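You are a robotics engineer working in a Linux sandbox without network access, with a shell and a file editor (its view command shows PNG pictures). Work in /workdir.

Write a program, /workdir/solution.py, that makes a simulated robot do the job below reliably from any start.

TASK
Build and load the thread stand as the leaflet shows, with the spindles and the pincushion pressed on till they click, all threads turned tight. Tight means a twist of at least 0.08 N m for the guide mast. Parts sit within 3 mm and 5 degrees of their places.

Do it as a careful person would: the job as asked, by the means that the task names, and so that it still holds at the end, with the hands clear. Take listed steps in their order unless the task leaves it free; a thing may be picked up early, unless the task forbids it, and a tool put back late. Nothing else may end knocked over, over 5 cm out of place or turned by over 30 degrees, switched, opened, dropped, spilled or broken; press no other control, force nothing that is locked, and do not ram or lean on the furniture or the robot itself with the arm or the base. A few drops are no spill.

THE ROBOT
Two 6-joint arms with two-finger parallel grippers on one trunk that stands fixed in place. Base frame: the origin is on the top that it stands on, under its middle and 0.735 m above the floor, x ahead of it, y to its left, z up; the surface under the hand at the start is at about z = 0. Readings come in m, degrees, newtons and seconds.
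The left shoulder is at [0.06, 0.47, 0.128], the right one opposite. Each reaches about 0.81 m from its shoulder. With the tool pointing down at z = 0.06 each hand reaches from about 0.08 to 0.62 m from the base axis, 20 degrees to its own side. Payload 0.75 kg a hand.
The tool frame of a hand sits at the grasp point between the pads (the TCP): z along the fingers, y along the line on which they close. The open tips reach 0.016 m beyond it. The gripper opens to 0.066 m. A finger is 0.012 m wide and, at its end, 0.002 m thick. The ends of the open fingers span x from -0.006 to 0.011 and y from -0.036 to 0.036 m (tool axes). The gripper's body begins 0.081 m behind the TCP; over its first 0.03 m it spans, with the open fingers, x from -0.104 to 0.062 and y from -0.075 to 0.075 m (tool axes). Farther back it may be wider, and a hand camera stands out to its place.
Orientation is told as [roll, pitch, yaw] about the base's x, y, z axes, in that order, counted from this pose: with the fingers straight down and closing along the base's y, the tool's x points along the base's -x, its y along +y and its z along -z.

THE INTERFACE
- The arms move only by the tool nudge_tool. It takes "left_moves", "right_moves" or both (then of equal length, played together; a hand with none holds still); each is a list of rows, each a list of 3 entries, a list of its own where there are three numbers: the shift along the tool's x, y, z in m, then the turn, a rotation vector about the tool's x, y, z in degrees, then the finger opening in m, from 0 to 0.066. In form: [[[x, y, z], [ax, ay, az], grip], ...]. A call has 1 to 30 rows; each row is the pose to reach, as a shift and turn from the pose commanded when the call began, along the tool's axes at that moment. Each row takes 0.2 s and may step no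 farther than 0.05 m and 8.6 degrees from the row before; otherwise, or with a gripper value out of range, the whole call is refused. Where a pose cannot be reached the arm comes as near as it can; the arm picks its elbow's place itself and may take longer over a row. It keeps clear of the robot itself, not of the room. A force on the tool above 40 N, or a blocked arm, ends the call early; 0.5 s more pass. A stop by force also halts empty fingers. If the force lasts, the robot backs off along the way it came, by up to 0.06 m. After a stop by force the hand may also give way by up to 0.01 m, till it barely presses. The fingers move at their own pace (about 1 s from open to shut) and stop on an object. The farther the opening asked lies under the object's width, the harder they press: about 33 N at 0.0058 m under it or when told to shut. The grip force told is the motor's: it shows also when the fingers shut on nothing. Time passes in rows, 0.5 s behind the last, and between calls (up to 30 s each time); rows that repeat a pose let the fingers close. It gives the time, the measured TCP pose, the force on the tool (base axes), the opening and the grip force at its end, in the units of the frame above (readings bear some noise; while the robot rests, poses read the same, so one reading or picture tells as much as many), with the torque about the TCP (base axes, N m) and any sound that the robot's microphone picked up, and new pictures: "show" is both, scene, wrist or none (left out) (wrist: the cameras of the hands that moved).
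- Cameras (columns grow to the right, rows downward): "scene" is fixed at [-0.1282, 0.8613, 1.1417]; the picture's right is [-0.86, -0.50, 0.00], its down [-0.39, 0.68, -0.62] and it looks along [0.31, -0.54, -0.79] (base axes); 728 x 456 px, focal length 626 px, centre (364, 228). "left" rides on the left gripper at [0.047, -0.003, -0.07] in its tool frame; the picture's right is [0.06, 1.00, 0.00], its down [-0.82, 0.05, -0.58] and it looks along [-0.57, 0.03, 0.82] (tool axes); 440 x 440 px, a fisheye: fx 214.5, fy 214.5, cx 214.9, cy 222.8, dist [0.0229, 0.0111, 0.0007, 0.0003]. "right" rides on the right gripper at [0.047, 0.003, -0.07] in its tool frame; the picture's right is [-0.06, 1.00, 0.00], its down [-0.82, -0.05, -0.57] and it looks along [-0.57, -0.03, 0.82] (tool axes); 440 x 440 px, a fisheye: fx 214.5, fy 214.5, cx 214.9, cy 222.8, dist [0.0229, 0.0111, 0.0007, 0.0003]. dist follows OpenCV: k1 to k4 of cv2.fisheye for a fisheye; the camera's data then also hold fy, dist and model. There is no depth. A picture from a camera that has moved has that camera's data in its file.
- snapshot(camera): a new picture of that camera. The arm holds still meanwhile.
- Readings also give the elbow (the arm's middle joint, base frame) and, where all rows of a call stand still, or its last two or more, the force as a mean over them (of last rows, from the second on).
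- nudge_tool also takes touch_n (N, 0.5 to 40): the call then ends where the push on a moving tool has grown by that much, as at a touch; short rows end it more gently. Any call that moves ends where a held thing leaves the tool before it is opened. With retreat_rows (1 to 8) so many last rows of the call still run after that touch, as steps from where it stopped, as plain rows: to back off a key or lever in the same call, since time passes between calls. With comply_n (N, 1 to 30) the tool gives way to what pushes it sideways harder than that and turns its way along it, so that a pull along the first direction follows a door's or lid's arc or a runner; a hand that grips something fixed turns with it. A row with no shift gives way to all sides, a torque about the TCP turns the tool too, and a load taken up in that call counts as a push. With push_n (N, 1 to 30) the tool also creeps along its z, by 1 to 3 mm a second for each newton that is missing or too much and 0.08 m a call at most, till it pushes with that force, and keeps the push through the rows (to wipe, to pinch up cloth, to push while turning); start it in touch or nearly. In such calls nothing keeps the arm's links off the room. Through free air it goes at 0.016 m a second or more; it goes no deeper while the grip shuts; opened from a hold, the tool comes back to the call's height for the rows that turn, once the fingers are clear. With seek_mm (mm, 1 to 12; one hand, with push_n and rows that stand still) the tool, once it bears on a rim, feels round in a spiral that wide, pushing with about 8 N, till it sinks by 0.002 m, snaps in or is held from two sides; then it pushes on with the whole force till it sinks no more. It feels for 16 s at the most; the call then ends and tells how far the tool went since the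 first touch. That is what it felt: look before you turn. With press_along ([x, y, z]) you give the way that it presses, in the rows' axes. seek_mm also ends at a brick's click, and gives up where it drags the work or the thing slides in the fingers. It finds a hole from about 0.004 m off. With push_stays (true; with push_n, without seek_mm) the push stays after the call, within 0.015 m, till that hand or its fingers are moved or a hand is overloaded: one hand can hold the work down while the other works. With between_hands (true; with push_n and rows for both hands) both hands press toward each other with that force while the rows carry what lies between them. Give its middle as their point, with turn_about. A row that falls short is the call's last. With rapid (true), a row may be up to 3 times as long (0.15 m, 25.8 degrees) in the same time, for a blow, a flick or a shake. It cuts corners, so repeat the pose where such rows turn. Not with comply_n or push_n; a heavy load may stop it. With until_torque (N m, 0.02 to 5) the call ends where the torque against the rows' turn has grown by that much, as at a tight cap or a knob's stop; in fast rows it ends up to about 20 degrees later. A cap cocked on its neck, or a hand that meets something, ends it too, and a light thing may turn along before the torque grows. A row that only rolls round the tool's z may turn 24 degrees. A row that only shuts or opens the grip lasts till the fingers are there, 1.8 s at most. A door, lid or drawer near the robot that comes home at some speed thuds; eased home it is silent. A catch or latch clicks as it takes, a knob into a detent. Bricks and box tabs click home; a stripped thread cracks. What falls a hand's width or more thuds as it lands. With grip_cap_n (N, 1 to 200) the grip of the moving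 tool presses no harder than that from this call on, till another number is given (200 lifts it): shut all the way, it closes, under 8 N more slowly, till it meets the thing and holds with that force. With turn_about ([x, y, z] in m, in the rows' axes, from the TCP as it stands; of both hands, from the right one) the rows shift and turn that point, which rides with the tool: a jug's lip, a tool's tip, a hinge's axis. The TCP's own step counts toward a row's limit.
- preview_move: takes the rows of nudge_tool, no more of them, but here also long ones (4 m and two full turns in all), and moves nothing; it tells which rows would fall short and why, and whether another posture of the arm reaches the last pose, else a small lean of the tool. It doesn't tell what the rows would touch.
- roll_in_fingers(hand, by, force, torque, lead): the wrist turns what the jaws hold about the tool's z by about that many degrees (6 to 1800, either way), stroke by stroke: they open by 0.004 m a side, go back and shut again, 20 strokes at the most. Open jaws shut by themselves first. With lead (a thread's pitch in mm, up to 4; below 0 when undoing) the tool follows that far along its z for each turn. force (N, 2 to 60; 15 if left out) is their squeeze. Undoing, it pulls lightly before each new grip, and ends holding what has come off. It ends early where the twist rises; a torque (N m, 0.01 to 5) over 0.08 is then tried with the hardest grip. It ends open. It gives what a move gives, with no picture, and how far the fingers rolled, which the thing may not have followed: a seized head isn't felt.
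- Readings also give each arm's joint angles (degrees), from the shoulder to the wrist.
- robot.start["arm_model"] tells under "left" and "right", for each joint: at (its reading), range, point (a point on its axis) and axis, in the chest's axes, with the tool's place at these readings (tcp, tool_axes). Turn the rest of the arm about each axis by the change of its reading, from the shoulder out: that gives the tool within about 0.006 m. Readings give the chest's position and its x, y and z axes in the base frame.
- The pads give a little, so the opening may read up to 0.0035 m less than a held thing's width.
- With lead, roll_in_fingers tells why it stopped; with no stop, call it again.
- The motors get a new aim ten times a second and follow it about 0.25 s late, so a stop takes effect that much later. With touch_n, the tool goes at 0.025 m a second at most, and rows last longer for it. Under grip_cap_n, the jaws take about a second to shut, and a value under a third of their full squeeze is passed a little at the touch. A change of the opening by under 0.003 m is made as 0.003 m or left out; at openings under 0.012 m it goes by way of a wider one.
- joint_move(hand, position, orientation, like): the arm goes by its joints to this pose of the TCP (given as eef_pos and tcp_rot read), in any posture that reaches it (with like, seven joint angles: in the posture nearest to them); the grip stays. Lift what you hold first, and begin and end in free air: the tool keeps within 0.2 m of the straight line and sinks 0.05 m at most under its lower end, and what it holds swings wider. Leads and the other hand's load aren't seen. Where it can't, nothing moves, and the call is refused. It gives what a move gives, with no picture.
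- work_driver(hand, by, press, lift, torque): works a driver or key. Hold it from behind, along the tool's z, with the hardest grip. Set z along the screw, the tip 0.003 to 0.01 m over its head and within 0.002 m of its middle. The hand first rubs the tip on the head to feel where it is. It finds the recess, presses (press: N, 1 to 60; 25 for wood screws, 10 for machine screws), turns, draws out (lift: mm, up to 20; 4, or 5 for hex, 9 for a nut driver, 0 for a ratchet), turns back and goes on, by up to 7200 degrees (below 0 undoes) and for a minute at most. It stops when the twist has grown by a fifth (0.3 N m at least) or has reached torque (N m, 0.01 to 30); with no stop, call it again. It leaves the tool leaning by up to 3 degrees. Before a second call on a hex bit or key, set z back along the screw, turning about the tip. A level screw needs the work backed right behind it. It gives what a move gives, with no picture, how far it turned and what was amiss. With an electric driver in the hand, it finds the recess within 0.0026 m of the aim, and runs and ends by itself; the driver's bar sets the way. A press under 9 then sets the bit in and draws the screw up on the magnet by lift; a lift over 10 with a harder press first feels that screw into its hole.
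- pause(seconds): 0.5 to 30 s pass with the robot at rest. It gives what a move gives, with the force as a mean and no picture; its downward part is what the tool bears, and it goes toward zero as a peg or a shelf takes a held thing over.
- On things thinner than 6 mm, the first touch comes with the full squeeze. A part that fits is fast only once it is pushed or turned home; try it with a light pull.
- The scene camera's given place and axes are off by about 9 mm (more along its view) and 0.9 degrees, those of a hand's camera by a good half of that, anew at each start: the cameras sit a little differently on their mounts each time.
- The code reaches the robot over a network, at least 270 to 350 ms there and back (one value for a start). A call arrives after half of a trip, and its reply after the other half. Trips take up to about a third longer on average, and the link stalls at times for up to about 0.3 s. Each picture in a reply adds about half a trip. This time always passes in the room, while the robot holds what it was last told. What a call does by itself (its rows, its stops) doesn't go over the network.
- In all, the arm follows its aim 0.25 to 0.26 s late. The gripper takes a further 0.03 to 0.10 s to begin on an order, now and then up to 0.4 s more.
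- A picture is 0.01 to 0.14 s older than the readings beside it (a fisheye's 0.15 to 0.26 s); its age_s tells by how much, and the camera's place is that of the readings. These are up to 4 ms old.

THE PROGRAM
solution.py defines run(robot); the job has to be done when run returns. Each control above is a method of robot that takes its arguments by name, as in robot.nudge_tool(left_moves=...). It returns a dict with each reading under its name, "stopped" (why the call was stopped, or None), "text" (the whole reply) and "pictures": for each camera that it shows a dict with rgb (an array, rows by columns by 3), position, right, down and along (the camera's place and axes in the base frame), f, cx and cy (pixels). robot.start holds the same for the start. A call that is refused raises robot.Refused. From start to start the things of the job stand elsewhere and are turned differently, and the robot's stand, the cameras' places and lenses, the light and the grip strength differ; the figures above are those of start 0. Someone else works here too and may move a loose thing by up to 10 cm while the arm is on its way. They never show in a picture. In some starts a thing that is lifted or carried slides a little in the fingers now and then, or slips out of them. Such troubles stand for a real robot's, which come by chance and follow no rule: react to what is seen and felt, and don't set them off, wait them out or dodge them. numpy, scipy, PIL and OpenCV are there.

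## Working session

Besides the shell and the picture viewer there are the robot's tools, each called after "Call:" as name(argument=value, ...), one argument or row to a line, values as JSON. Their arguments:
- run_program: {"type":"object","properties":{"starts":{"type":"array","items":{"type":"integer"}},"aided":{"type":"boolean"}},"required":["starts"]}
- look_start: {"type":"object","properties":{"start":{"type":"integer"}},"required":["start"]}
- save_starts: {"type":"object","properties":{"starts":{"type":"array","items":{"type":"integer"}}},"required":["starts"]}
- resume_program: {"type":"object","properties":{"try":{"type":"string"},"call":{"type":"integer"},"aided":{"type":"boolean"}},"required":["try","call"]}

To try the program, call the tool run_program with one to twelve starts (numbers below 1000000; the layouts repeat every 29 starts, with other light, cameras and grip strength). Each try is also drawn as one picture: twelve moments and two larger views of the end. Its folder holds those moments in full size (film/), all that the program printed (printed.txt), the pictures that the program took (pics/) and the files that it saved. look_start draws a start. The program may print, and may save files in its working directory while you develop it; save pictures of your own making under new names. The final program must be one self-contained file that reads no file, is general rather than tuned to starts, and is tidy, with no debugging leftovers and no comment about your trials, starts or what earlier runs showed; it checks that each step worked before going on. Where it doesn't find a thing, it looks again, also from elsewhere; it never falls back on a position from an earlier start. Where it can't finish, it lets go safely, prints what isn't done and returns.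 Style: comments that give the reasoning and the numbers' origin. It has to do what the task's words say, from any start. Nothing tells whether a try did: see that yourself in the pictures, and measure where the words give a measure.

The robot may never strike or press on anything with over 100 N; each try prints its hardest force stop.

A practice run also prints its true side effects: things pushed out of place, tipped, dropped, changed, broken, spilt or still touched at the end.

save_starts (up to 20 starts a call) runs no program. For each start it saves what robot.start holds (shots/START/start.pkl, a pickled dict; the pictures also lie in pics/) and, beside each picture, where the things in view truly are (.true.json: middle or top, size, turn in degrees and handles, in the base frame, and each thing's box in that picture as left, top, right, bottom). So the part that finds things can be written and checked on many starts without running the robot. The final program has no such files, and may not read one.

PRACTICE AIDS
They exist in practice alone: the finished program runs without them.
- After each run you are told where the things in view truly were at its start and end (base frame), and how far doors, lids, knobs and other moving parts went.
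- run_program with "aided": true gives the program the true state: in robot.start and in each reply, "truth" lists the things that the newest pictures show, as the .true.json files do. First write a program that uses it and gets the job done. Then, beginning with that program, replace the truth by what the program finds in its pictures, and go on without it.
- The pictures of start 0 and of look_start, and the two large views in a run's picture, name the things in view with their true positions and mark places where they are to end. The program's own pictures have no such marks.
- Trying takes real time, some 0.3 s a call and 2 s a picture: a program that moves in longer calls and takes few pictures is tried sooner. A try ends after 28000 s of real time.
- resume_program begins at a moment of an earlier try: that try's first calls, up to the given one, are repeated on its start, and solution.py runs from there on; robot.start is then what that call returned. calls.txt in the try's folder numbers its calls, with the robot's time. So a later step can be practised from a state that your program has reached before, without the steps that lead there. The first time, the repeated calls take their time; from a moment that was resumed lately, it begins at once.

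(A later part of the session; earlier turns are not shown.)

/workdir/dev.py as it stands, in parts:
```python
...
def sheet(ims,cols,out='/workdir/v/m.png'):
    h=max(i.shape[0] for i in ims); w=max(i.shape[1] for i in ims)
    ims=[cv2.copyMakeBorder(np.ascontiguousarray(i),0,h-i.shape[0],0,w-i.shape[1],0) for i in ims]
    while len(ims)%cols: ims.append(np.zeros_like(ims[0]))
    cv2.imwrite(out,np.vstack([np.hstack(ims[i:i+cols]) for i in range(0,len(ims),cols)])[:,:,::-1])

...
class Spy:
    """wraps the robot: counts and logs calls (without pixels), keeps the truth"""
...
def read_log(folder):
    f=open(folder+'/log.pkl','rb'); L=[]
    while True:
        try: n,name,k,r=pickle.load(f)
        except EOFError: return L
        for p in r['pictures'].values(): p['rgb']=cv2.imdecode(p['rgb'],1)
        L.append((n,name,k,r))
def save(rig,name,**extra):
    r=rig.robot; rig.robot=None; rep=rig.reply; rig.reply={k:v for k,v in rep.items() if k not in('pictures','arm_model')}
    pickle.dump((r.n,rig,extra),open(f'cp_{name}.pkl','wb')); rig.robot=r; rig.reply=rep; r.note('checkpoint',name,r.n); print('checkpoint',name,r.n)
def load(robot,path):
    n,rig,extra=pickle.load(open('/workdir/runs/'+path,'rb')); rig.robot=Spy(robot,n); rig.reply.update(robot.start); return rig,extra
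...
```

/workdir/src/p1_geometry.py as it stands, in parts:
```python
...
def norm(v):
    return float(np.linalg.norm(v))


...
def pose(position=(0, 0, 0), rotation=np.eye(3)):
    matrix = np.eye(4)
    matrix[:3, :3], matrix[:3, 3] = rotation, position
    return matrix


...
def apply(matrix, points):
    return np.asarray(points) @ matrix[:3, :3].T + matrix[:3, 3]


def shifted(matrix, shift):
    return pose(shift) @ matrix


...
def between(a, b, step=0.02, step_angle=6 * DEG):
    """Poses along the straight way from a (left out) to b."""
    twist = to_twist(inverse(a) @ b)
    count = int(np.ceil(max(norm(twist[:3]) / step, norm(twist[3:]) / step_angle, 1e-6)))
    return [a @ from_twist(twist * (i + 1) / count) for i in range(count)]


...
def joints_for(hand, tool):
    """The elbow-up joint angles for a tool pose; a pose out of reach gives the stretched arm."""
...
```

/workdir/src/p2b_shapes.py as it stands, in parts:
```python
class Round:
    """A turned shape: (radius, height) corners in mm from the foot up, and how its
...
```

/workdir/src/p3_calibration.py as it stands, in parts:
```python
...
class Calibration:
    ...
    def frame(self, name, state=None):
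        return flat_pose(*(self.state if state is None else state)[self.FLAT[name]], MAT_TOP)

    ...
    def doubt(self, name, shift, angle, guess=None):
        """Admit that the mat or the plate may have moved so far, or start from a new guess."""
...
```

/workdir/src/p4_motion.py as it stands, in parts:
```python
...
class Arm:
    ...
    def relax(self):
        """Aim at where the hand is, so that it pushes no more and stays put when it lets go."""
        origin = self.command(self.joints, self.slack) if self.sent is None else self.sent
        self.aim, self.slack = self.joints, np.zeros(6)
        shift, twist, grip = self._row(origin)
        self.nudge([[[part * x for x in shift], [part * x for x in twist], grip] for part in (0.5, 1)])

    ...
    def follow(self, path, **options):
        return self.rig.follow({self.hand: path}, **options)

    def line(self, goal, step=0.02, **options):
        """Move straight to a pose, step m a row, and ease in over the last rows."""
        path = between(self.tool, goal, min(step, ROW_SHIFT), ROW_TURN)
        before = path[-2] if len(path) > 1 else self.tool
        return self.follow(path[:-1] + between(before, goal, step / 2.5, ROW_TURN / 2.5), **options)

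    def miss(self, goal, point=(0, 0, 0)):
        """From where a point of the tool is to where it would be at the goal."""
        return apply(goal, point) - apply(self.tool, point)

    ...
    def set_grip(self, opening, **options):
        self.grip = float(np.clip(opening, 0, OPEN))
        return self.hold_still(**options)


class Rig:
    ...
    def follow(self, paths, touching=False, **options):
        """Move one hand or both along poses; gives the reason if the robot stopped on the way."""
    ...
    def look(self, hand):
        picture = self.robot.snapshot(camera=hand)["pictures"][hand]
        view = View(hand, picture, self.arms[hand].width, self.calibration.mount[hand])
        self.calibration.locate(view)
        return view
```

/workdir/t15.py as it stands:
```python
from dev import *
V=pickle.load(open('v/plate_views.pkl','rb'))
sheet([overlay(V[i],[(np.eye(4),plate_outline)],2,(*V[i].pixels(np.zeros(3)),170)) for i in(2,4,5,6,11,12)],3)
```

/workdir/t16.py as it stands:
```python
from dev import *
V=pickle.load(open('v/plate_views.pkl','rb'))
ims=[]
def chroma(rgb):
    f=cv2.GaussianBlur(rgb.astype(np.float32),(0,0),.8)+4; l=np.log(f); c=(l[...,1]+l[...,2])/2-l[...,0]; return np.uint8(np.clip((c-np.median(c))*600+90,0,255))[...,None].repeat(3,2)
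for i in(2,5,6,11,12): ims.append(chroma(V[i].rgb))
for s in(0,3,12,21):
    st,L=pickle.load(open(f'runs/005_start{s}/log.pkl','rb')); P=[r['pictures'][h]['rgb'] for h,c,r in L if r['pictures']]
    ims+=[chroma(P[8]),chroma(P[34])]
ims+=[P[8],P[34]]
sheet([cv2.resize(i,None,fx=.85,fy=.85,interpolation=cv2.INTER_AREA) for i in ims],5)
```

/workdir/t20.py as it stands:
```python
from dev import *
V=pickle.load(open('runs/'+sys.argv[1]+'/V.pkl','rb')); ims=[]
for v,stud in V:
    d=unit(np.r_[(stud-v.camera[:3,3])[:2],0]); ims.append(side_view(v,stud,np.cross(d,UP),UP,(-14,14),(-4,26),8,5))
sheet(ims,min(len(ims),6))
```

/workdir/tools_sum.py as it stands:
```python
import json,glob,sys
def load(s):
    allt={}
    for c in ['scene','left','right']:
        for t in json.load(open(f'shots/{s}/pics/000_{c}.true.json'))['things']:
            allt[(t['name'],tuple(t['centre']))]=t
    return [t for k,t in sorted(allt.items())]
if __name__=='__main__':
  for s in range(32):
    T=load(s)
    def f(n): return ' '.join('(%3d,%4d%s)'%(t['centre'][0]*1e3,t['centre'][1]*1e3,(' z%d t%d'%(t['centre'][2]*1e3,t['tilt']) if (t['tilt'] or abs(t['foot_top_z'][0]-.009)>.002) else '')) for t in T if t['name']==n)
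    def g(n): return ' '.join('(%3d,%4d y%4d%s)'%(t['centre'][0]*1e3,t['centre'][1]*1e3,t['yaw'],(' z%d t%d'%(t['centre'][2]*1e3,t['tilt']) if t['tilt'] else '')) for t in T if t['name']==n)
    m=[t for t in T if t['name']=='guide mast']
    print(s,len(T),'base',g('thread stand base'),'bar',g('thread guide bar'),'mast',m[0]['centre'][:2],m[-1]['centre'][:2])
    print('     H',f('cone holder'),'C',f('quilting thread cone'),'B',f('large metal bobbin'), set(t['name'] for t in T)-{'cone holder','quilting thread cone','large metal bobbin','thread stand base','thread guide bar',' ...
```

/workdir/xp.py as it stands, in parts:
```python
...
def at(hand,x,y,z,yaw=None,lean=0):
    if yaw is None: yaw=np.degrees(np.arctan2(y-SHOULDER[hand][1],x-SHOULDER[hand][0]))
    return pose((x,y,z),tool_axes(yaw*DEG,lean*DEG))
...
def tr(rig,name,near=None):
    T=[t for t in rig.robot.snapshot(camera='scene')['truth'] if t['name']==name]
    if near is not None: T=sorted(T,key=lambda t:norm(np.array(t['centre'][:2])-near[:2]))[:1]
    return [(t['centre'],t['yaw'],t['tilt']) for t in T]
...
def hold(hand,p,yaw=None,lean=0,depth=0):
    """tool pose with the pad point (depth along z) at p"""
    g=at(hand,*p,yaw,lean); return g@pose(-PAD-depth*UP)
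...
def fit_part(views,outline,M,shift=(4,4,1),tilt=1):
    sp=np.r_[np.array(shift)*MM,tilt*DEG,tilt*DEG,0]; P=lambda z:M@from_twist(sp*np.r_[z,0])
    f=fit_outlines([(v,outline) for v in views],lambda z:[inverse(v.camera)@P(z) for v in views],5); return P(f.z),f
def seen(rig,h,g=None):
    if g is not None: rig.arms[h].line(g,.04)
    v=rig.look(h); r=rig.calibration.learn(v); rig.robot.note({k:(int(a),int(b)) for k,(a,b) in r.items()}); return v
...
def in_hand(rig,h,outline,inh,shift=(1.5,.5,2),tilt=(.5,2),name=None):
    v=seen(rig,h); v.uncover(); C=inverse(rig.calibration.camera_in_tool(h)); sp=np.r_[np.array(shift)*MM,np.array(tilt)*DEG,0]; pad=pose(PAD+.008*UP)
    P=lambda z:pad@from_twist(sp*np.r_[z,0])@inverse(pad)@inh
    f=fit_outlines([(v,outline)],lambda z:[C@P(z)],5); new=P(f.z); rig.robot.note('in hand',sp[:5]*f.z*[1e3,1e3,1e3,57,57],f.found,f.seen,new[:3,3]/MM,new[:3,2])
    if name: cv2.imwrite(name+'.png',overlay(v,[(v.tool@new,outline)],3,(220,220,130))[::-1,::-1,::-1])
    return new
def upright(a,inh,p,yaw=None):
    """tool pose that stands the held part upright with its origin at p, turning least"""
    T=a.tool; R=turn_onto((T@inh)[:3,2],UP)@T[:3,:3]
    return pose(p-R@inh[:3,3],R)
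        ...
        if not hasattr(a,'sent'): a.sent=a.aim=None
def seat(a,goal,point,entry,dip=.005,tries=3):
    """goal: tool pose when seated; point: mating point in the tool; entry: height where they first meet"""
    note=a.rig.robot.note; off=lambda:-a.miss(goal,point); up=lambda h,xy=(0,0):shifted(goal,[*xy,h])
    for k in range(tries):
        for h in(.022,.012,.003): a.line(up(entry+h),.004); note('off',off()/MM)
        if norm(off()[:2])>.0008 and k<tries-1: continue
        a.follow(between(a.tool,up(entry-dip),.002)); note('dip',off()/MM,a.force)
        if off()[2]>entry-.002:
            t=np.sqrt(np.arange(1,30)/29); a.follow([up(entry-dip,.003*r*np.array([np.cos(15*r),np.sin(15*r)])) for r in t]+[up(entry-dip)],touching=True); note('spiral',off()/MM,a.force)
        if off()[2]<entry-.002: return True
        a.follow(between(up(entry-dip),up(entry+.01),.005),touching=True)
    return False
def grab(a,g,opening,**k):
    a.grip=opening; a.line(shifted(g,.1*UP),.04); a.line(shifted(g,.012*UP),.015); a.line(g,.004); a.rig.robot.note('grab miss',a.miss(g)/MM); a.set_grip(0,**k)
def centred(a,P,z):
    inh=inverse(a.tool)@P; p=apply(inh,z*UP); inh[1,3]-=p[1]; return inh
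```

```bash
cd /workdir && cut -c1-400 runs/018_start18/trace.txt | grep -v -e snapshot -e "'mat'"; python3 t20.py 018_start18
```

```text
101 start {} t193.6 [325.2 100.1  82.1] [7.9, -60.2, 76.0] F[-1.2, -2.6, 0.7] T[0.05, 0.04, 0.04] w66.0 f0  taken
102 roll_in_fingers {'hand': 'left', 'by': 900, 'lead': 1.0, 'torque': 0.15} t263.7 [325.6 202.1 136.1] [-1.7, 0.9, 161.7] F[-0.3, 0.6, 0.2] T[0.08, 0.07, -0.03] w66.0 f0  fingers rolled: 570.0 strokes: 4
  # [([0.47, 0.42, 0.088], 90.0, 0), ([0.323, 0.201, 0.1], 86.0, 0)]
105 roll_in_fingers {'hand': 'left', 'by': 900, 'lead': 1.0, 'torque': 0.15} t335.8 [324.3 202.3 133.2] [-1.7, 0.8, 159.5] F[2.9, -2.5, 1.3] T[0.15, 0.1, 0.02] w41.9 f0  fingers rolled: 900.0 strokes: 6
  # [([0.47, 0.42, 0.088], 90.0, 0), ([0.323, 0.201, 0.098], -85.0, 0)]
108 roll_in_fingers {'hand': 'left', 'by': 900, 'lead': 1.0, 'torque': 0.15} t388.1 [319.3 203.  130. ] [0.9, 1.5, -78.7] F[0.5, -1.4, 0.7] T[0.07, 0.02, -0.01] w62.7 f0 STOP:the twist at the wrist rose to the torque asked for fingers rolled: 238.0 strokes: 4 stopped: the twist at the wrist rose to the torque asked for
  # [([0.47, 0.42, 0.088], 90.0, 0), ([0.318, 0.2, 0.098], -93.0, 0)]
111 nudge_tool {'left_moves': 7} t391.5 [319.1 203.9 224.7] [1.3, 1.1, -77.9] F[0.8, -1.6, -4.7] T[-0.18, -0.08, 0.0] w29.7 f0  
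  # checkpoint mast0 111
112 nudge_tool {'right_moves': 9} t394.2 [295.1 -29.   86.5] [7.6, -61.2, 75.7] F[4.6, 6.2, -3.9] T[-0.15, -0.06, -0.11] w66.0 f0  
113 nudge_tool {'left_moves': 14} t398.1 [470.9 284.6 209.6] [1.8, 0.4, -23.0] F[-7.8, 4.3, -3.3] T[-0.03, -0.18, -0.03] w29.7 f0  
114 nudge_tool {'left_moves': 3} t399.5 [470.5 285.6 175.1] [1.6, -0.3, -22.5] F[10.5, -5.3, 2.2] T[0.12, 0.11, 0.01] w29.7 f0  
115 nudge_tool {'left_moves': 9} t402.2 [471.9 285.5  84.7] [1.8, 0.1, -23.2] F[1.2, -0.8, 3.1] T[0.14, 0.16, -0.02] w29.7 f0  
116 nudge_tool {'left_moves': 5} t404.1 [469.3 285.8  72.6] [1.5, 0.3, -23.3] F[2.2, -0.6, 2.8] T[0.16, 0.14, 0.04] w29.7 f0  
  # grab miss [ 1.05 -0.02  0.26]
117 nudge_tool {'left_moves': 1} t405.6 [469.4 285.8  72.3] [1.5, 0.2, -23.3] F[0.0, 0.9, 5.0] T[0.07, 0.15, 0.04] w6.6 f31  
118 nudge_tool {'left_moves': 9} t408.2 [468.6 286.7 130.2] [1.5, 0.6, -23.0] F[-0.1, -0.7, -4.6] T[-0.05, -0.23, -0.03] w6.6 f31  
119 nudge_tool {'left_moves': 11} t411.4 [281.6  89.5 170.1] [1.2, -1.6, -22.8] F[-3.2, 6.6, -3.6] T[-0.22, 0.0, -0.01] w6.6 f31  
120 nudge_tool {'left_moves': 5} t413.2 [281.   89.7 117.7] [0.7, -2.1, -22.8] F[-0.1, -0.9, 2.5] T[0.17, 0.05, -0.02] w6.6 f32  
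  # in hand [ 0.85  0.25 -0.13 -0.23 -1.16] [53.] [60] [-1.18  0.92 59.21] [ 0.01 -0.01 -1.  ]
  # checkpoint sover 122
123 nudge_tool {'left_moves': 6} t416.6 [280.9  89.3 103.3] [1.0, -0.3, -23.0] F[-2.7, 2.4, 0.6] T[0.21, 0.06, -0.01] w6.6 f32  
  # off [-0.65  0.56 32.98]
124 nudge_tool {'left_moves': 4} t418.3 [282.1  88.1  95.8] [0.7, -0.6, -23.1] F[0.5, -1.0, 4.0] T[0.21, 0.03, 0.0] w6.6 f31  
  # off [ 0.8  -1.02 25.49]
125 nudge_tool {'left_moves': 5} t420.1 [281.5  88.7  84.7] [0.8, -0.5, -22.9] F[0.5, -1.0, 2.3] T[0.22, 0.05, -0.03] w6.6 f31  
  # off [ 0.21 -0.24 14.38]
126 nudge_tool {'left_moves': 4} t421.9 [282.7  88.5  82.5] [0.3, -0.4, -22.9] F[-0.3, 0.2, 10.8] T[0.27, 0.08, -0.01] w6.6 f31  
  # dip [ 1.18 -0.91 12.23] [-0.3  0.2 10.8]
127 nudge_tool {'left_moves': 30} t428.7 [284.   88.7  82.3] [0.0, -0.8, -22.6] F[-1.3, 3.0, 7.6] T[-0.07, -0.07, -0.02] w6.6 f32  
  # spiral [ 2.79 -1.13 12.04] [-1.3  3.   7.6]
128 nudge_tool {'left_moves': 3} t430.2 [282.6  91.8  85.9] [1.0, 0.5, -22.6] F[-2.1, 3.1, -3.3] T[-0.12, -0.11, -0.01] w6.6 f31  
129 nudge_tool {'left_moves': 7} t432.5 [280.7  88.1 109.2] [0.4, -0.7, -22.7] F[1.1, -1.2, -4.8] T[-0.18, 0.02, 0.02] w6.6 f31  
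  # off [-0.7  -1.37 38.92]
130 nudge_tool {'left_moves': 6} t434.6 [281.8  87.8  95.8] [0.5, -0.9, -22.8] F[0.2, -0.6, 2.7] T[0.17, 0.08, 0.04] w6.6 f31  
  # off [ 0.72 -1.6  25.5 ]
131 nudge_tool {'left_moves': 5} t436.5 [281.2  88.9  85. ] [0.9, -0.3, -22.9] F[0.1, -1.7, 2.1] T[0.24, 0.03, 0.01] w6.6 f31  
  # off [-0.26  0.12 14.68]
132 nudge_tool {'left_moves': 4} t438.2 [281.   88.6  77.5] [0.8, -0.3, -22.9] F[1.5, -1.6, 2.3] T[0.2, 0.08, 0.0] w6.6 f30  
  # dip [-0.43 -0.25  7.19] [ 1.5 -1.6  2.3]
134 nudge_tool {'left_moves': 8, 'push_n': 6} t441.3 [280.3  88.   72. ] [0.6, -0.4, -23.1] F[-1.3, 1.4, 4.5] T[-0.14, -0.24, -0.02] w6.6 f31  heard: snap
  # [-1.06 -1.07  1.7 ]
135 nudge_tool {'left_moves': 8, 'push_n': 14} t443.8 [280.4  87.7  70.8] [0.4, -0.6, -23.1] F[-2.9, 2.9, 14.4] T[0.3, 0.03, -0.01] w6.6 f31  
  # [-0.82 -1.62  0.51]
136 nudge_tool {'left_moves': 8, 'push_n': 28} t446.3 [284.8  85.6  47.9] [-0.3, -1.4, -22.9] F[0.0, 1.2, 19.9] T[0.34, 0.22, 0.05] w6.9 f31  
  # [  4.37  -4.58 -22.37]
138 nudge_tool {'left_moves': 1} t449.5 [285.   85.8  47.5] [-0.1, -1.5, -23.0] F[-0.1, 0.2, 0.1] T[-0.12, 0.0, 0.03] w29.7 f0  
139 nudge_tool {'left_moves': 6} t451.5 [282.9  88.6 115.1] [0.7, -0.3, -23.0] F[0.8, -0.9, -4.1] T[-0.13, -0.18, -0.02] w29.7 f0  
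  # [([0.469, 0.375, 0.058], 90.0, 0), ([0.469, 0.33, 0.058], 90.0, 0), ([0.277, 0.087, 0.058], 83.0, 0)]
  # checkpoint spindle 140
```

View /workdir/v/m.png

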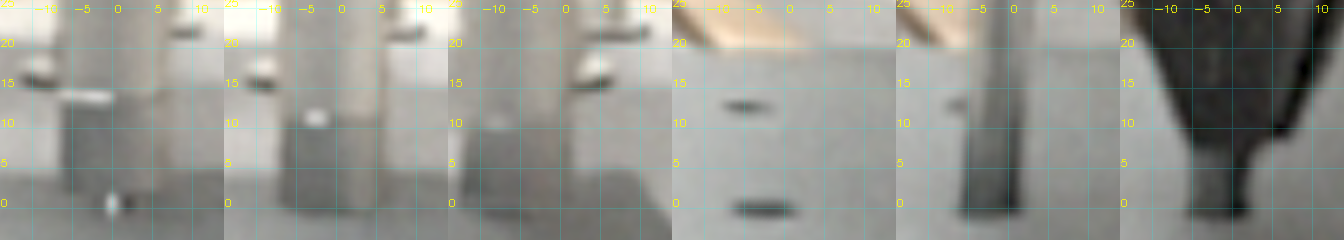

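```bash
cd /workdir
grep -n "Round(" t13.py t14.py t15.py t16.py t17.py | cut -c1-260 | head; python3 - <<'E'
import sys; sys.path.insert(0,'/workdir')
from dev import *
V=pickle.load(open('/workdir/runs/010_start4/views.pkl','rb'))
ims=[]
for i in (0,2,5,8):
    t,v=V[i]; print(i,t); ims.append(cv2.resize(np.ascontiguousarray(v.rgb[::-1,::-1][130:350,110:330]),None,fx=1.5,fy=1.5,interpolation=cv2.INTER_CUBIC))
sheet(ims,4)
E
```

```text
t13.py:27:  ims+=fit_shape(lambda r0,r1,z1,r2,z2,rb,zt:Round([(r0,3),(r1,z1),(r2,z2)],PINK,[(rb,zt,DARKER)]),[21.5,17.5,61,12,65,7,72],[(P(427,-341),[V[5],V[6]])],'r0 r1 z1 r2 z2 rb zt')
t13.py:28:  ims+=fit_shape(lambda r0,z0,r1,r2,z2,rb:Round([(r0,0),(r0,z0),(r1,z0),(r2,z2)],BRIGHTER,[(rb,z2,DARKER)]),[18,3,11.5,9.3,30,4.5],[(P(391,187),[V[7],V[8],V[10]]),(P(381,334),[V[7],V[8],V[9],V[10]])],'r0 z0 r1 r2 z2 rb')
t13.py:29:  ims+=fit_shape(lambda r0,z0,rb:Round([(r0,0),(r0,z0)],PINK,[(rb,z0,DARKER)]),[12.5,11,3.2],[(P(344.5,-218.5),[V[3],V[4],V[1]])],'r0 z0 rb')
t13.py:30:  ims+=fit_shape(lambda r,h,zc:Round([(r*np.cos(a),zc+h*np.sin(a)) for a in np.linspace(-.7,1.4,8)],RED),[16.5,12,16],[(P(265,-202),[V[1],V[3],V[4],V[0]])],'r h zc')
t17.py:25:for p in STUDS: where(p+.001*EY,STUD_SHAPE,'stud'); where(p+.001*EY,Round([(2.8,0),(2.8,8),(2,9)],(-1.5,.6,.6,0),spacing=2),'stud')
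t17.py:27:for p in PINS: where(p,Round([(2.3,14.5),(1.5,16)],BRIGHTER,spacing=1),'pin')
0 up
2 cushion
5 cone
8 holder
```

View /workdir/v/m.png

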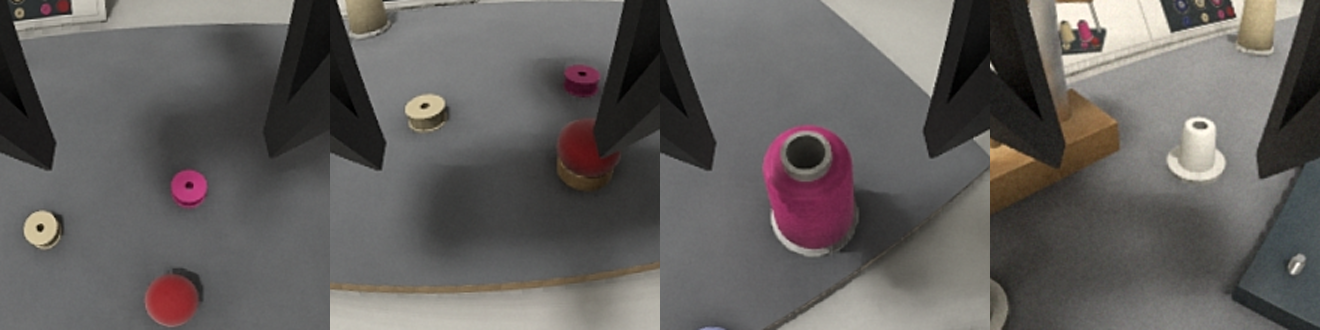

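```bash
cd /workdir && python3 - <<'E'
s=open('xp.py').read()
a=s.index('def seat('); b=s.index('def grab(')
s=s[:a]+'''def seat(a,goal,point,entry,dip=.005,tries=8,catch=.0009):
    note=a.rig.robot.note; off=lambda:-a.miss(goal,point); up=lambda h,xy:shifted(goal,[*xy,h])
    G=np.mgrid[-4:4.1:.25,-4:4.1:.25].reshape(2,-1).T*MM; r=np.linalg.norm(G,axis=1); P=np.exp(-.5*(r/.0007)**2)+.03*np.exp(-.5*(r/.002)**2)
    for k in range(tries):
        xy=G[gaussian_filter(P.reshape(33,33),2.5).argmax()]
        for h in(.02,.011,.003): a.line(up(entry+h,xy),.004)
        note('aim',xy/MM,'off',off()/MM)
        a.follow(between(a.tool,up(entry-dip,xy),.002)); note('dip',off()/MM,a.force)
        if off()[2]<entry-.0025: return True
        P*=1-.85*np.exp(-(np.linalg.norm(G-off()[:2],axis=1)/catch)**4)
        a.follow(between(up(entry-dip,xy),up(entry+.008,xy),.005),touching=True)
    return False
from scipy.ndimage import gaussian_filter
PINK=(-.45,.8,-.2,0); BEIGE=(-.9,0,.9,0); BLUE=(.6,.3,-.9,0); RED=(-.8,.5,.3,0); WOOD=(-.8,0,.8,0)
HOLDER=Round([(17.8,3),(17.8,3.3),(11.8,3.3),(9,29.6)],BRIGHTER,[(4.4,29.6,DARKER)])
def CONE(look): return Round([(21.8,3),(18.1,60.7),(12,65)],look,[(7.6,70,DARKER)])
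def BOBBIN(look): return Round([(12.6,0),(12.6,11)],look,[(2.9,11,DARKER)])
def hold_part(h,P,z,yaw,lean): return hold(h,apply(P,z*UP),yaw,lean,.006)
'''+s[b:]
open('xp.py','w').write(s)
E
cat > solution.py <<'E'
import sys; sys.path.insert(0,'/workdir')
from xp import *
def run(robot):
    rig,X=load(robot,'018_start18/cp_spindle.pkl'); cal=rig.calibration; note=rig.robot.note; L,R=rig.arms['left'],rig.arms['right']; V=[]
    pl=lambda p:apply(cal.frame('plate'),p)
    def do(a,name,shape,xy,z,w,lean,pyaw,yaw,target,entry,clear):
        h=a.hand; P=pose((*xy,MAT_TOP)); g=hold_part(h,P,z,pyaw,lean); a.grip=w; a.line(shifted(g,.17*UP),.04); v=seen(rig,h,shifted(g,(.045+z)*UP))
        P,f=fit_part([v],shape.outline,P,(3,3,.3),.2); note(name,P[:3,3]/MM,f.found,f.seen); g=hold_part(h,P,z,pyaw,lean)
        a.line(shifted(g,.012*UP),.015); a.line(g,.004); note('miss',a.miss(g)/MM); a.set_grip(0,grip_cap_n=15); inh=centred(a,P,z)
        a.line(shifted(a.tool,(.19-z)*UP),.02); T=at(h,0,0,0,yaw,lean); goal=lambda:pose(pl(target)-T[:3,:3]@inh[:3,3],T[:3,:3])
        a.line(shifted(goal(),.16*UP),.04); a.line(shifted(goal(),(entry+.03)*UP)); cal.doubt('plate',.002,.01); inh=in_hand(rig,h,shape.outline,inh,tilt=(1,1),name=name); save(rig,name+'_over',inh=inh)
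        G=upright(a,inh,pl(target)); ok=seat(a,G,inh[:3,3],entry)
        if ok:
            a.line(shifted(G,.008*UP),.006); note(-a.miss(G,inh[:3,3])/MM,a.force); a.line(shifted(G,-.004*UP),.002); note(-a.miss(G,inh[:3,3])/MM,a.force); a.relax(); note(-a.miss(G,inh[:3,3])/MM,a.force)
            a.set_grip(w); a.line(shifted(a.tool,clear*UP)); seen(rig,h)
        return ok
    R.line(at('right',.3,-.2,.2,60,20)); cal.doubt('plate',.004,.02); seen(rig,'left')
    do(L,'holder',HOLDER,(.329,.385),.02,.045,0,None,-60,HOLES[1],.08,.14); note(tr(rig,'cone holder')); L.line(at('left',.3,.36,.26,0),.04); save(rig,'holder')
    do(R,'bobbin',BOBBIN(BEIGE),(.38,-.194),.012,.045,0,None,90,PINS[2],.016,.12); note(tr(rig,'large metal bobbin')); save(rig,'bobbin')
    do(R,'cone',CONE(PINK),(.395,-.396),.05,.066,35,50,70,HOLES[1]+.0033*UP,.025,.12); note(tr(rig,'quilting thread cone')); save(rig,'cone')
E
python3 tools_sum.py 2>/dev/null | head -0; python3 - <<'E'
import sys; sys.path.insert(0,'/workdir')
from dev import *
im=cv2.imread('/workdir/runs/018_start18/film.png'); print(im.shape)
L=read_log('/workdir/runs/018_start18'); 
p=[r['pictures']['scene']['rgb'] for n,_,_,r in L if 'scene' in r['pictures']][-1]; sheet([cv2.resize(p[100:400,150:650],None,fx=2,fy=2,interpolation=cv2.INTER_CUBIC)],1)
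E
```

```text
(1000, 1280, 3)
```

View /workdir/v/m.png

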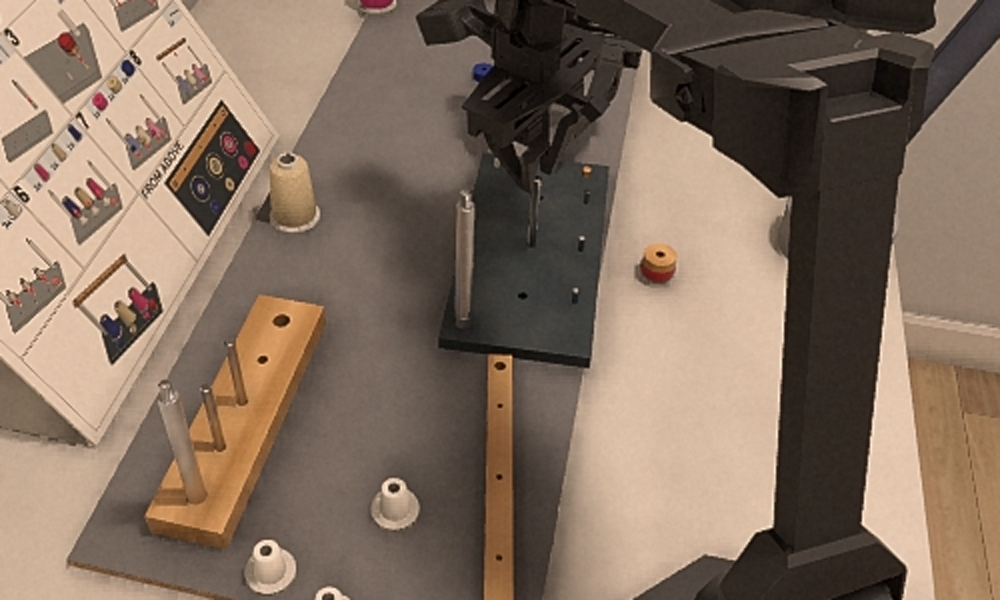

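```bash
cd /workdir && sed -i 's/BOBBIN(BEIGE)/BOBBIN(BLUE)/; s/CONE(PINK)/CONE(BLUE)/' solution.py
```

```text
(no output)
```

Call:
resume_program(
  try="018_start18",
  call=140,
  aided=true,
)

```text
start 18: the program ran to its end; ended at 583 s after 66 calls; force stops 2, the hardest at 72 N; side effects: none; picture: runs/019_start18/film.png
truly, at the start (base frame, m): thread stand base middle [0.38, 0.05, 0.024], turned -90.0 degrees; cone holder middle [0.402, 0.455, 0.024], turned -87.0 degrees; quilting thread cone middle [0.395, -0.396, 0.039], turned 86.0 degrees; large metal bobbin middle [0.38, -0.194, 0.015], turned -130.0 degrees; cone holder middle [0.349, 0.479, 0.024], turned 105.0 degrees; quilting thread cone middle [0.512, 0.087, 0.042], turned -56.0 degrees; large metal bobbin middle [0.379, -0.304, 0.015], turned 120.0 degrees; cone holder middle [0.329, 0.385, 0.024], turned 14.0 degrees; quilting thread cone middle [0.545, -0.324, 0.042], turned 157.0 degrees; large metal bobbin middle [0.335, -0.253, 0.015], turned -21.0 degrees; thread guide bar middle [0.258, 0.343, 0.014], turned -79.0 degrees; steel spindle middle [0.47, 0.375, 0.058], turned 90.0 degrees; steel spindle middle [0.47, 0.33, 0.058], turned 90.0 degrees; steel spindle middle [0.47, 0.285, 0.058], turned 90.0 degrees; guide mast middle [0.47, 0.42, 0.088], turned 90.0 degrees; guide mast middle [0.47, 0.24, 0.088], turned 90.0 degrees
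truly, at the end (base frame, m): thread stand base middle [0.299, 0.216, 0.024], turned -83.0 degrees; cone holder middle [0.402, 0.455, 0.024], turned -88.0 degrees; quilting thread cone middle [0.277, 0.101, 0.056], turned 100.0 degrees; large metal bobbin middle [0.234, 0.018, 0.015], turned -76.0 degrees; cone holder middle [0.349, 0.479, 0.024], turned 105.0 degrees; quilting thread cone middle [0.512, 0.087, 0.042], turned -56.0 degrees; large metal bobbin middle [0.379, -0.304, 0.015], turned 120.0 degrees; cone holder middle [0.329, 0.385, 0.024], turned 14.0 degrees; quilting thread cone middle [0.545, -0.324, 0.042], turned 157.0 degrees; large metal bobbin middle [0.335, -0.253, 0.015], turned -21.0 degrees; thread guide bar middle [0.245, 0.462, 0.014], turned -69.0 degrees; steel spindle middle [0.469, 0.375, 0.058], turned 90.0 degrees; steel spindle middle [0.469, 0.33, 0.058], turned 90.0 degrees; steel spindle middle [0.299, 0.216, 0.058], turned 87.0 degrees; guide mast middle [0.47, 0.42, 0.088], turned 90.0 degrees; guide mast middle [0.332, 0.331, 0.098], turned -91.0 degrees
checkpoint holder_over 152
checkpoint holder 164
checkpoint bobbin_over 174
checkpoint bobbin 185
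checkpoint cone_over 195
checkpoint cone 206
```

```bash
cd /workdir && grep -e '#' -e STOP -e heard -e reach -e "grip_cap" runs/019_start18/trace.txt | cut -c1-260; python3 - <<'E'
import sys; sys.path.insert(0,'/workdir')
from dev import *
sheet([cv2.resize(cv2.imread(f)[:,:,::-1],(440,440),interpolation=cv2.INTER_AREA) for f in sorted(glob.glob('/workdir/runs/019_start18/[hbc]*.png'))],3)
E
```

```text
  # {'mat': (36, 44), 'plate': (125, 168)}
  # {'mat': (0, 37), 'plate': (0, 49)}
  # holder [329.21 383.7    9.14] [65.] [77]
146 nudge_tool {'left_moves': 6} t463.6 [340.2 388.  100.6] [1.4, -2.0, -17.6] F[-1.2, 0.1, -3.5] T[-0.12, -0.11, 0.04] w44.6 f0 STOP:stopped in row 3 (left hand): the force on the tool passed its limit at 72 N (the readings are from after the stop); the comma
147 nudge_tool {'left_moves': 19} t466.1 [347.9 385.5  97.1] [0.9, -4.6, -18.9] F[-0.8, -0.6, -0.6] T[-0.04, -0.18, -0.01] w44.6 f0 STOP:stopped in row 8 (left hand): the force on the tool passed its limit at 44 N (the readings are from after the stop); the co
  # miss [-15.77  -0.28 -62.17]
148 nudge_tool {'left_moves': 1, 'grip_cap_n': 15} t469.0 [347.5 385.8  97.3] [1.1, -4.5, -18.6] F[0.7, -0.2, 0.8] T[0.02, 0.19, -0.01] w0.0 f11  
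  # {'mat': (0, 48), 'plate': (0, 178)}
  # in hand [ 0.4   0.01  0.04 -0.04  0.22] [3.] [77] [25.13  0.16 86.63] [-0.09 -0.01 -1.  ]
  # checkpoint holder_over 152
  # aim [0. 0.] off [ 0.16 -0.63 82.9 ]
  # dip [-0.27  0.46 73.4 ] [ 0.1 -0.3  2.8]
  # [-0.75  0.48  9.69] [ 0.1 -1.2  3. ]
  # [-0.78 -0.59 -5.82] [ 0.5 -1.6  2.5]
  # [-2.04 -1.02 -5.76] [ 0.9 -0.6  1.1]
  # {'mat': (0, 72), 'plate': (0, 209)}
  # [([0.402, 0.455, 0.024], -88.0, 0), ([0.349, 0.479, 0.024], 105.0, 0), ([0.329, 0.385, 0.024], 14.0, 0)]
  # checkpoint holder 164
  # {'mat': (25, 30), 'plate': (0, 15)}
  # bobbin [ 380.72 -195.21    8.9 ] [51.] [51]
  # miss [ 0.08  0.22 -0.59]
170 nudge_tool {'right_moves': 1, 'grip_cap_n': 15} t513.0 [ 382.  -194.8   26.8] [1.4, 0.7, 36.1] F[0.7, 0.1, 4.0] T[-0.02, 0.06, -0.02] w24.1 f12  
  # {'mat': (0, 44), 'plate': (0, 142)}
  # in hand [-0.88 -0.05  1.31  0.45 -0.41] [48.] [51] [ 1.51 -0.19 19.09] [ 0.    0.01 -1.  ]
  # checkpoint bobbin_over 174
  # aim [0. 0.] off [ 0.1  -0.13 17.49]
  # dip [ 0.09  0.02 12.19] [0.7 2.1 2.8]
  # [ 1.05 -0.89  6.93] [-1.  -4.8  0.4]
  # [ 0.29  0.02 -2.75] [1.1 1.7 2.1]
  # [ 0.15  0.16 -3.76] [ 2.1  5.  -0.6]
  # {'mat': (0, 61), 'plate': (0, 190)}
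  # [([0.234, 0.018, 0.015], -76.0, 0), ([0.379, -0.304, 0.015], 120.0, 0), ([0.335, -0.253, 0.015], -21.0, 0)]
  # checkpoint bobbin 185
  # {'mat': (0, 78), 'plate': (0, 160)}
  # cone [ 394.86 -403.5     8.94] [37.] [115]
  # miss [ 0.19 -0.37  0.69]
191 nudge_tool {'right_moves': 1, 'grip_cap_n': 15} t554.0 [ 394.1 -405.    65.5] [4.2, -35.4, 43.9] F[-1.2, 0.0, 4.4] T[0.0, 0.07, 0.11] w38.0 f14  
  # {'mat': (0, 53), 'plate': (0, 126)}
  # in hand [ 1.47  0.6   1.35 -1.09 -0.05] [28.] [114] [30.41  1.   47.29] [-0.57 -0.01 -0.82]
  # checkpoint cone_over 195
  # aim [0. 0.] off [ 0.46  0.37 28.22]
  # dip [ 0.47  0.34 19.07] [0.2 2.2 1.8]
  # [ 0.24 -0.08  8.69] [0.6 1.5 2.8]
  # [-0.16  2.73  2.23] [-0.6  2.3  7.4]
  # [-0.3   2.95  2.13] [-0.1  1.2  0.4]
  # {'mat': (0, 71), 'plate': (0, 122)}
  # [([0.277, 0.101, 0.056], 100.0, 0), ([0.512, 0.087, 0.042], -56.0, 0), ([0.545, -0.324, 0.042], 157.0, 0)]
  # checkpoint cone 206
```

View /workdir/v/m.png

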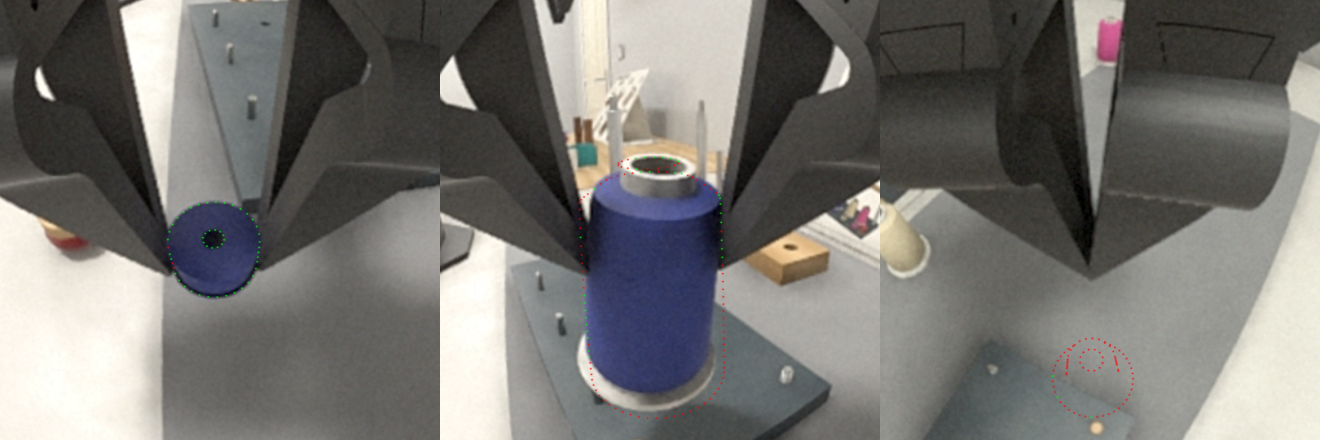

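```bash
cd /workdir
python3 - <<'E'
import json,glob,collections,numpy as np
S=collections.defaultdict(list)
for s in range(29):
    for f in glob.glob(f'/workdir/shots/{s}/pics/*.true.json'):
        for t in json.load(open(f))['things']: S[t['name']].append((s,t))
for n,L in S.items(): print(n,len(L),collections.Counter(tuple(t['size']) for s,t in L).most_common(2))
for n in S:
    if n in('drilled parts block','thread project board') or 'leaf' in n or 'instr' in n: print(n,sorted({(s,*t['centre'][:2],t['yaw']) for s,t in S[n]}))
print('masts',sorted({(s,*t['centre'][:2]) for s,t in S['guide mast']}))
E
python3 - <<'E'
import sys; sys.path.insert(0,'/workdir')
from dev import *
sheet([cv2.resize(cv2.imread(f'/workdir/shots/{s}/pics/000_scene.png')[:,:,::-1],None,fx=.62,fy=.62,interpolation=cv2.INTER_AREA) for s in (1,7,8,13,16,22,24,26,28)],3)
E
```

```text
thread stand base 87 [((0.26, 0.13, 0.03), 87)]
cone holder 261 [((0.036, 0.036, 0.03), 261)]
quilting thread cone 261 [((0.05, 0.05, 0.066), 261)]
large metal bobbin 261 [((0.025, 0.025, 0.011), 261)]
thread guide bar 87 [((0.244, 0.02, 0.009), 87)]
steel spindle 261 [((0.008, 0.008, 0.09), 261)]
guide mast 174 [((0.014, 0.014, 0.149), 174)]
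masts [(0, 0.47, 0.24), (0, 0.47, 0.42), (1, 0.47, 0.24), (1, 0.47, 0.42), (2, 0.47, 0.14), (2, 0.47, 0.32), (3, 0.47, 0.24), (3, 0.47, 0.42), (4, 0.47, 0.24), (4, 0.47, 0.42), (5, 0.463, 0.413), (5, 0.464, 0.233), (6, 0.47, 0.24), (6, 0.47, 0.42), (7, 0.474, 0.188), (7, 0.474, 0.368), (8, 0.47, 0.14), (8, 0.47, 0.32), (9, 0.47, 0.14), (9, 0.47, 0.32), (10, 0.47, 0.24), (10, 0.47, 0.42), (11, 0.47, 0.248), (11, 0.471, 0.428), (12, 0.47, 0.24), (12, 0.47, 0.42), (13, 0.466, 0.435), (13, 0.467, 0.255), (14, 0.465, 0.413), (14, 0.466, 0.233), (15, 0.47, 0.24), (15, 0.47, 0.42), (16, 0.47, 0.24), (16, 0.47, 0.42), (17, 0.476, 0.243), (17, 0.476, 0.423), (18, 0.47, 0.24), (18, 0.47, 0.42), (19, 0.47, 0.24), (19, 0.47, 0.42), (20, 0.47, 0.24), (20, 0.47, 0.42), (21, 0.47, 0.24), (21, 0.47, 0.42), (22, 0.47, 0.24), (22, 0.47, 0.42), (23, 0.464, 0.407), (23, 0.465, 0.227), (24, 0.468, 0.411), (24, 0.469, 0.231), (25, 0.47, 0.24), (25, 0.47, 0.42), (26, 0.47, 0.24), (26, 0.47, 0.42), (27, 0.47, 0.24), (27, 0.47, 0.42), (28, 0.463, 0.411), (28, 0.466, 0.231)]
```

View /workdir/v/m.png

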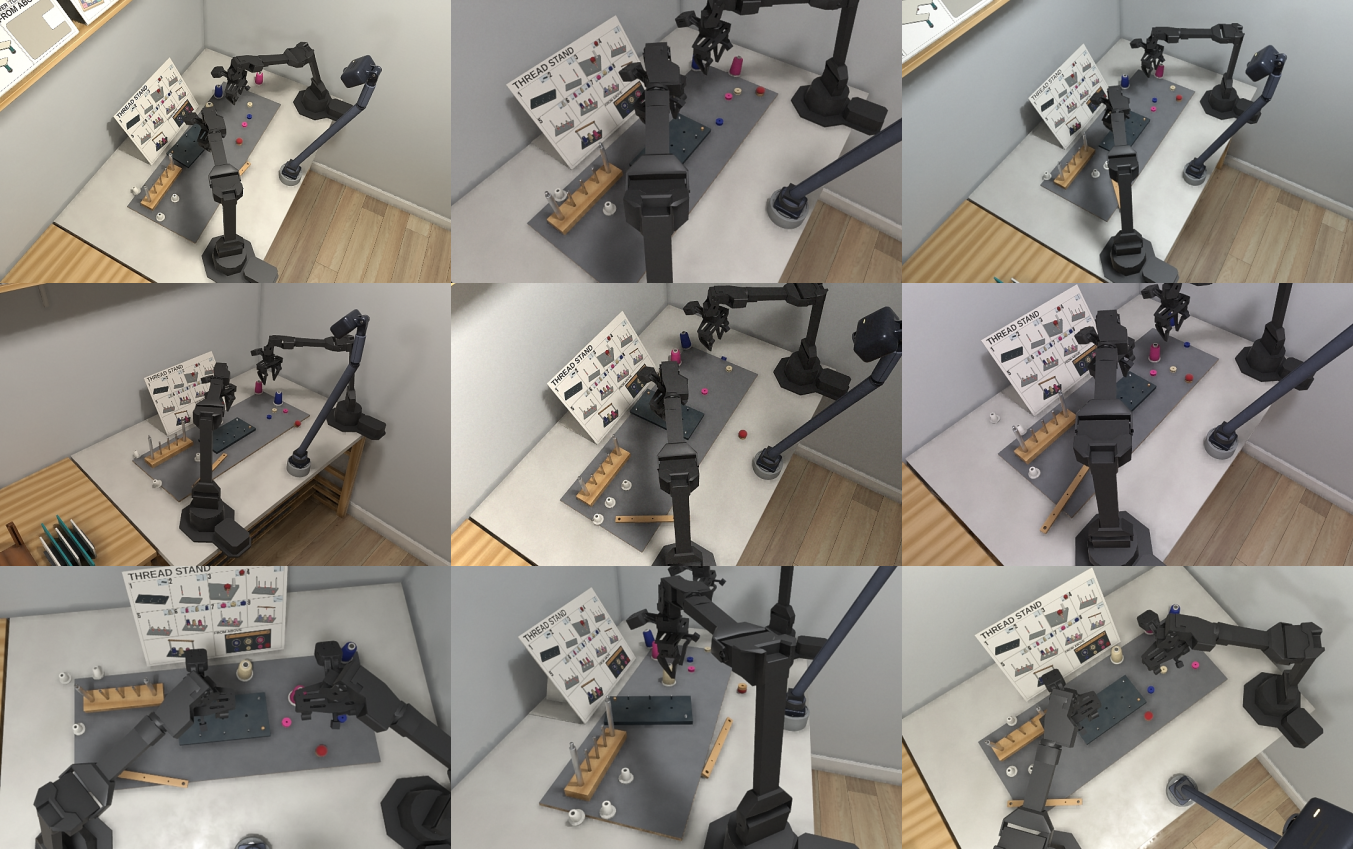

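```bash
cd /workdir && cat > solution.py <<'E'
import sys; sys.path.insert(0,'/workdir')
from xp import *
S=[(.30,.10,.22,-40,0),(.22,.10,.21,-70,-10),(.37,.12,.21,-15,10),(.38,.30,.22,10,5),(.43,.43,.22,20,10),(.28,.36,.23,-50,-15)]
def run(robot):
    rig=Rig(Spy(robot)); V=[]
    rig.arms['right'].line(at('right',.34,-.36,.26,0),.04)
    for h,s in SIDE.items():
        a=rig.arms[h]; a.line(at(h,.27,.2*s,.22,0,25),.04)
        for w in(.025,.045,.066): a.set_grip(w); V.append(rig.look(h))
        for x,y,z,yaw,lean in S: a.line(at(h,x,y*s,z,yaw*s,lean),.04); V.append(rig.look(h))
        a.line(at(h,.34,.36*s,.26,0),.04)
E
python3 - <<'E'
import sys; sys.path.insert(0,'/workdir')
from xp import *
for x,y,z,yaw,lean in [(.34,.36,.26,0,0),(.27,.2,.22,0,25),(.30,.10,.22,-40,0),(.22,.10,.21,-70,-10),(.37,.12,.21,-15,10),(.38,.30,.22,10,5),(.43,.43,.22,20,10),(.28,.36,.23,-50,-15)]:
    g=at('left',x,y,z,yaw,lean); print(joints_for('left',g)/DEG,norm(apply(g,-.2*UP)-SHOULDER['left']))
E
```

```text
[ 21.45 -10.94  95.96  -0.    94.98  21.45] 0.4480223208725208
[ 65.07 -11.4  107.65 -23.5   73.99  69.69] 0.40412398168969127
[57.03 16.29 69.72 -0.   93.99 17.03] 0.5289272161649464
[ 66.88  15.47  73.42  -0.55 101.1   -3.18] 0.5191115143461337
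[50.97 15.73 73.04 -5.9  83.15 36.26] 0.5201297283826172
[29.74 -2.1  94.15 -3.21 84.11 39.96] 0.45438602000981065
[ 8.74 -3.48 96.18 -4.89 78.55 29.35] 0.4472193525016826
[ 30.58 -12.36 104.41  -5.05 102.09 -19.87] 0.41674656130413723
```

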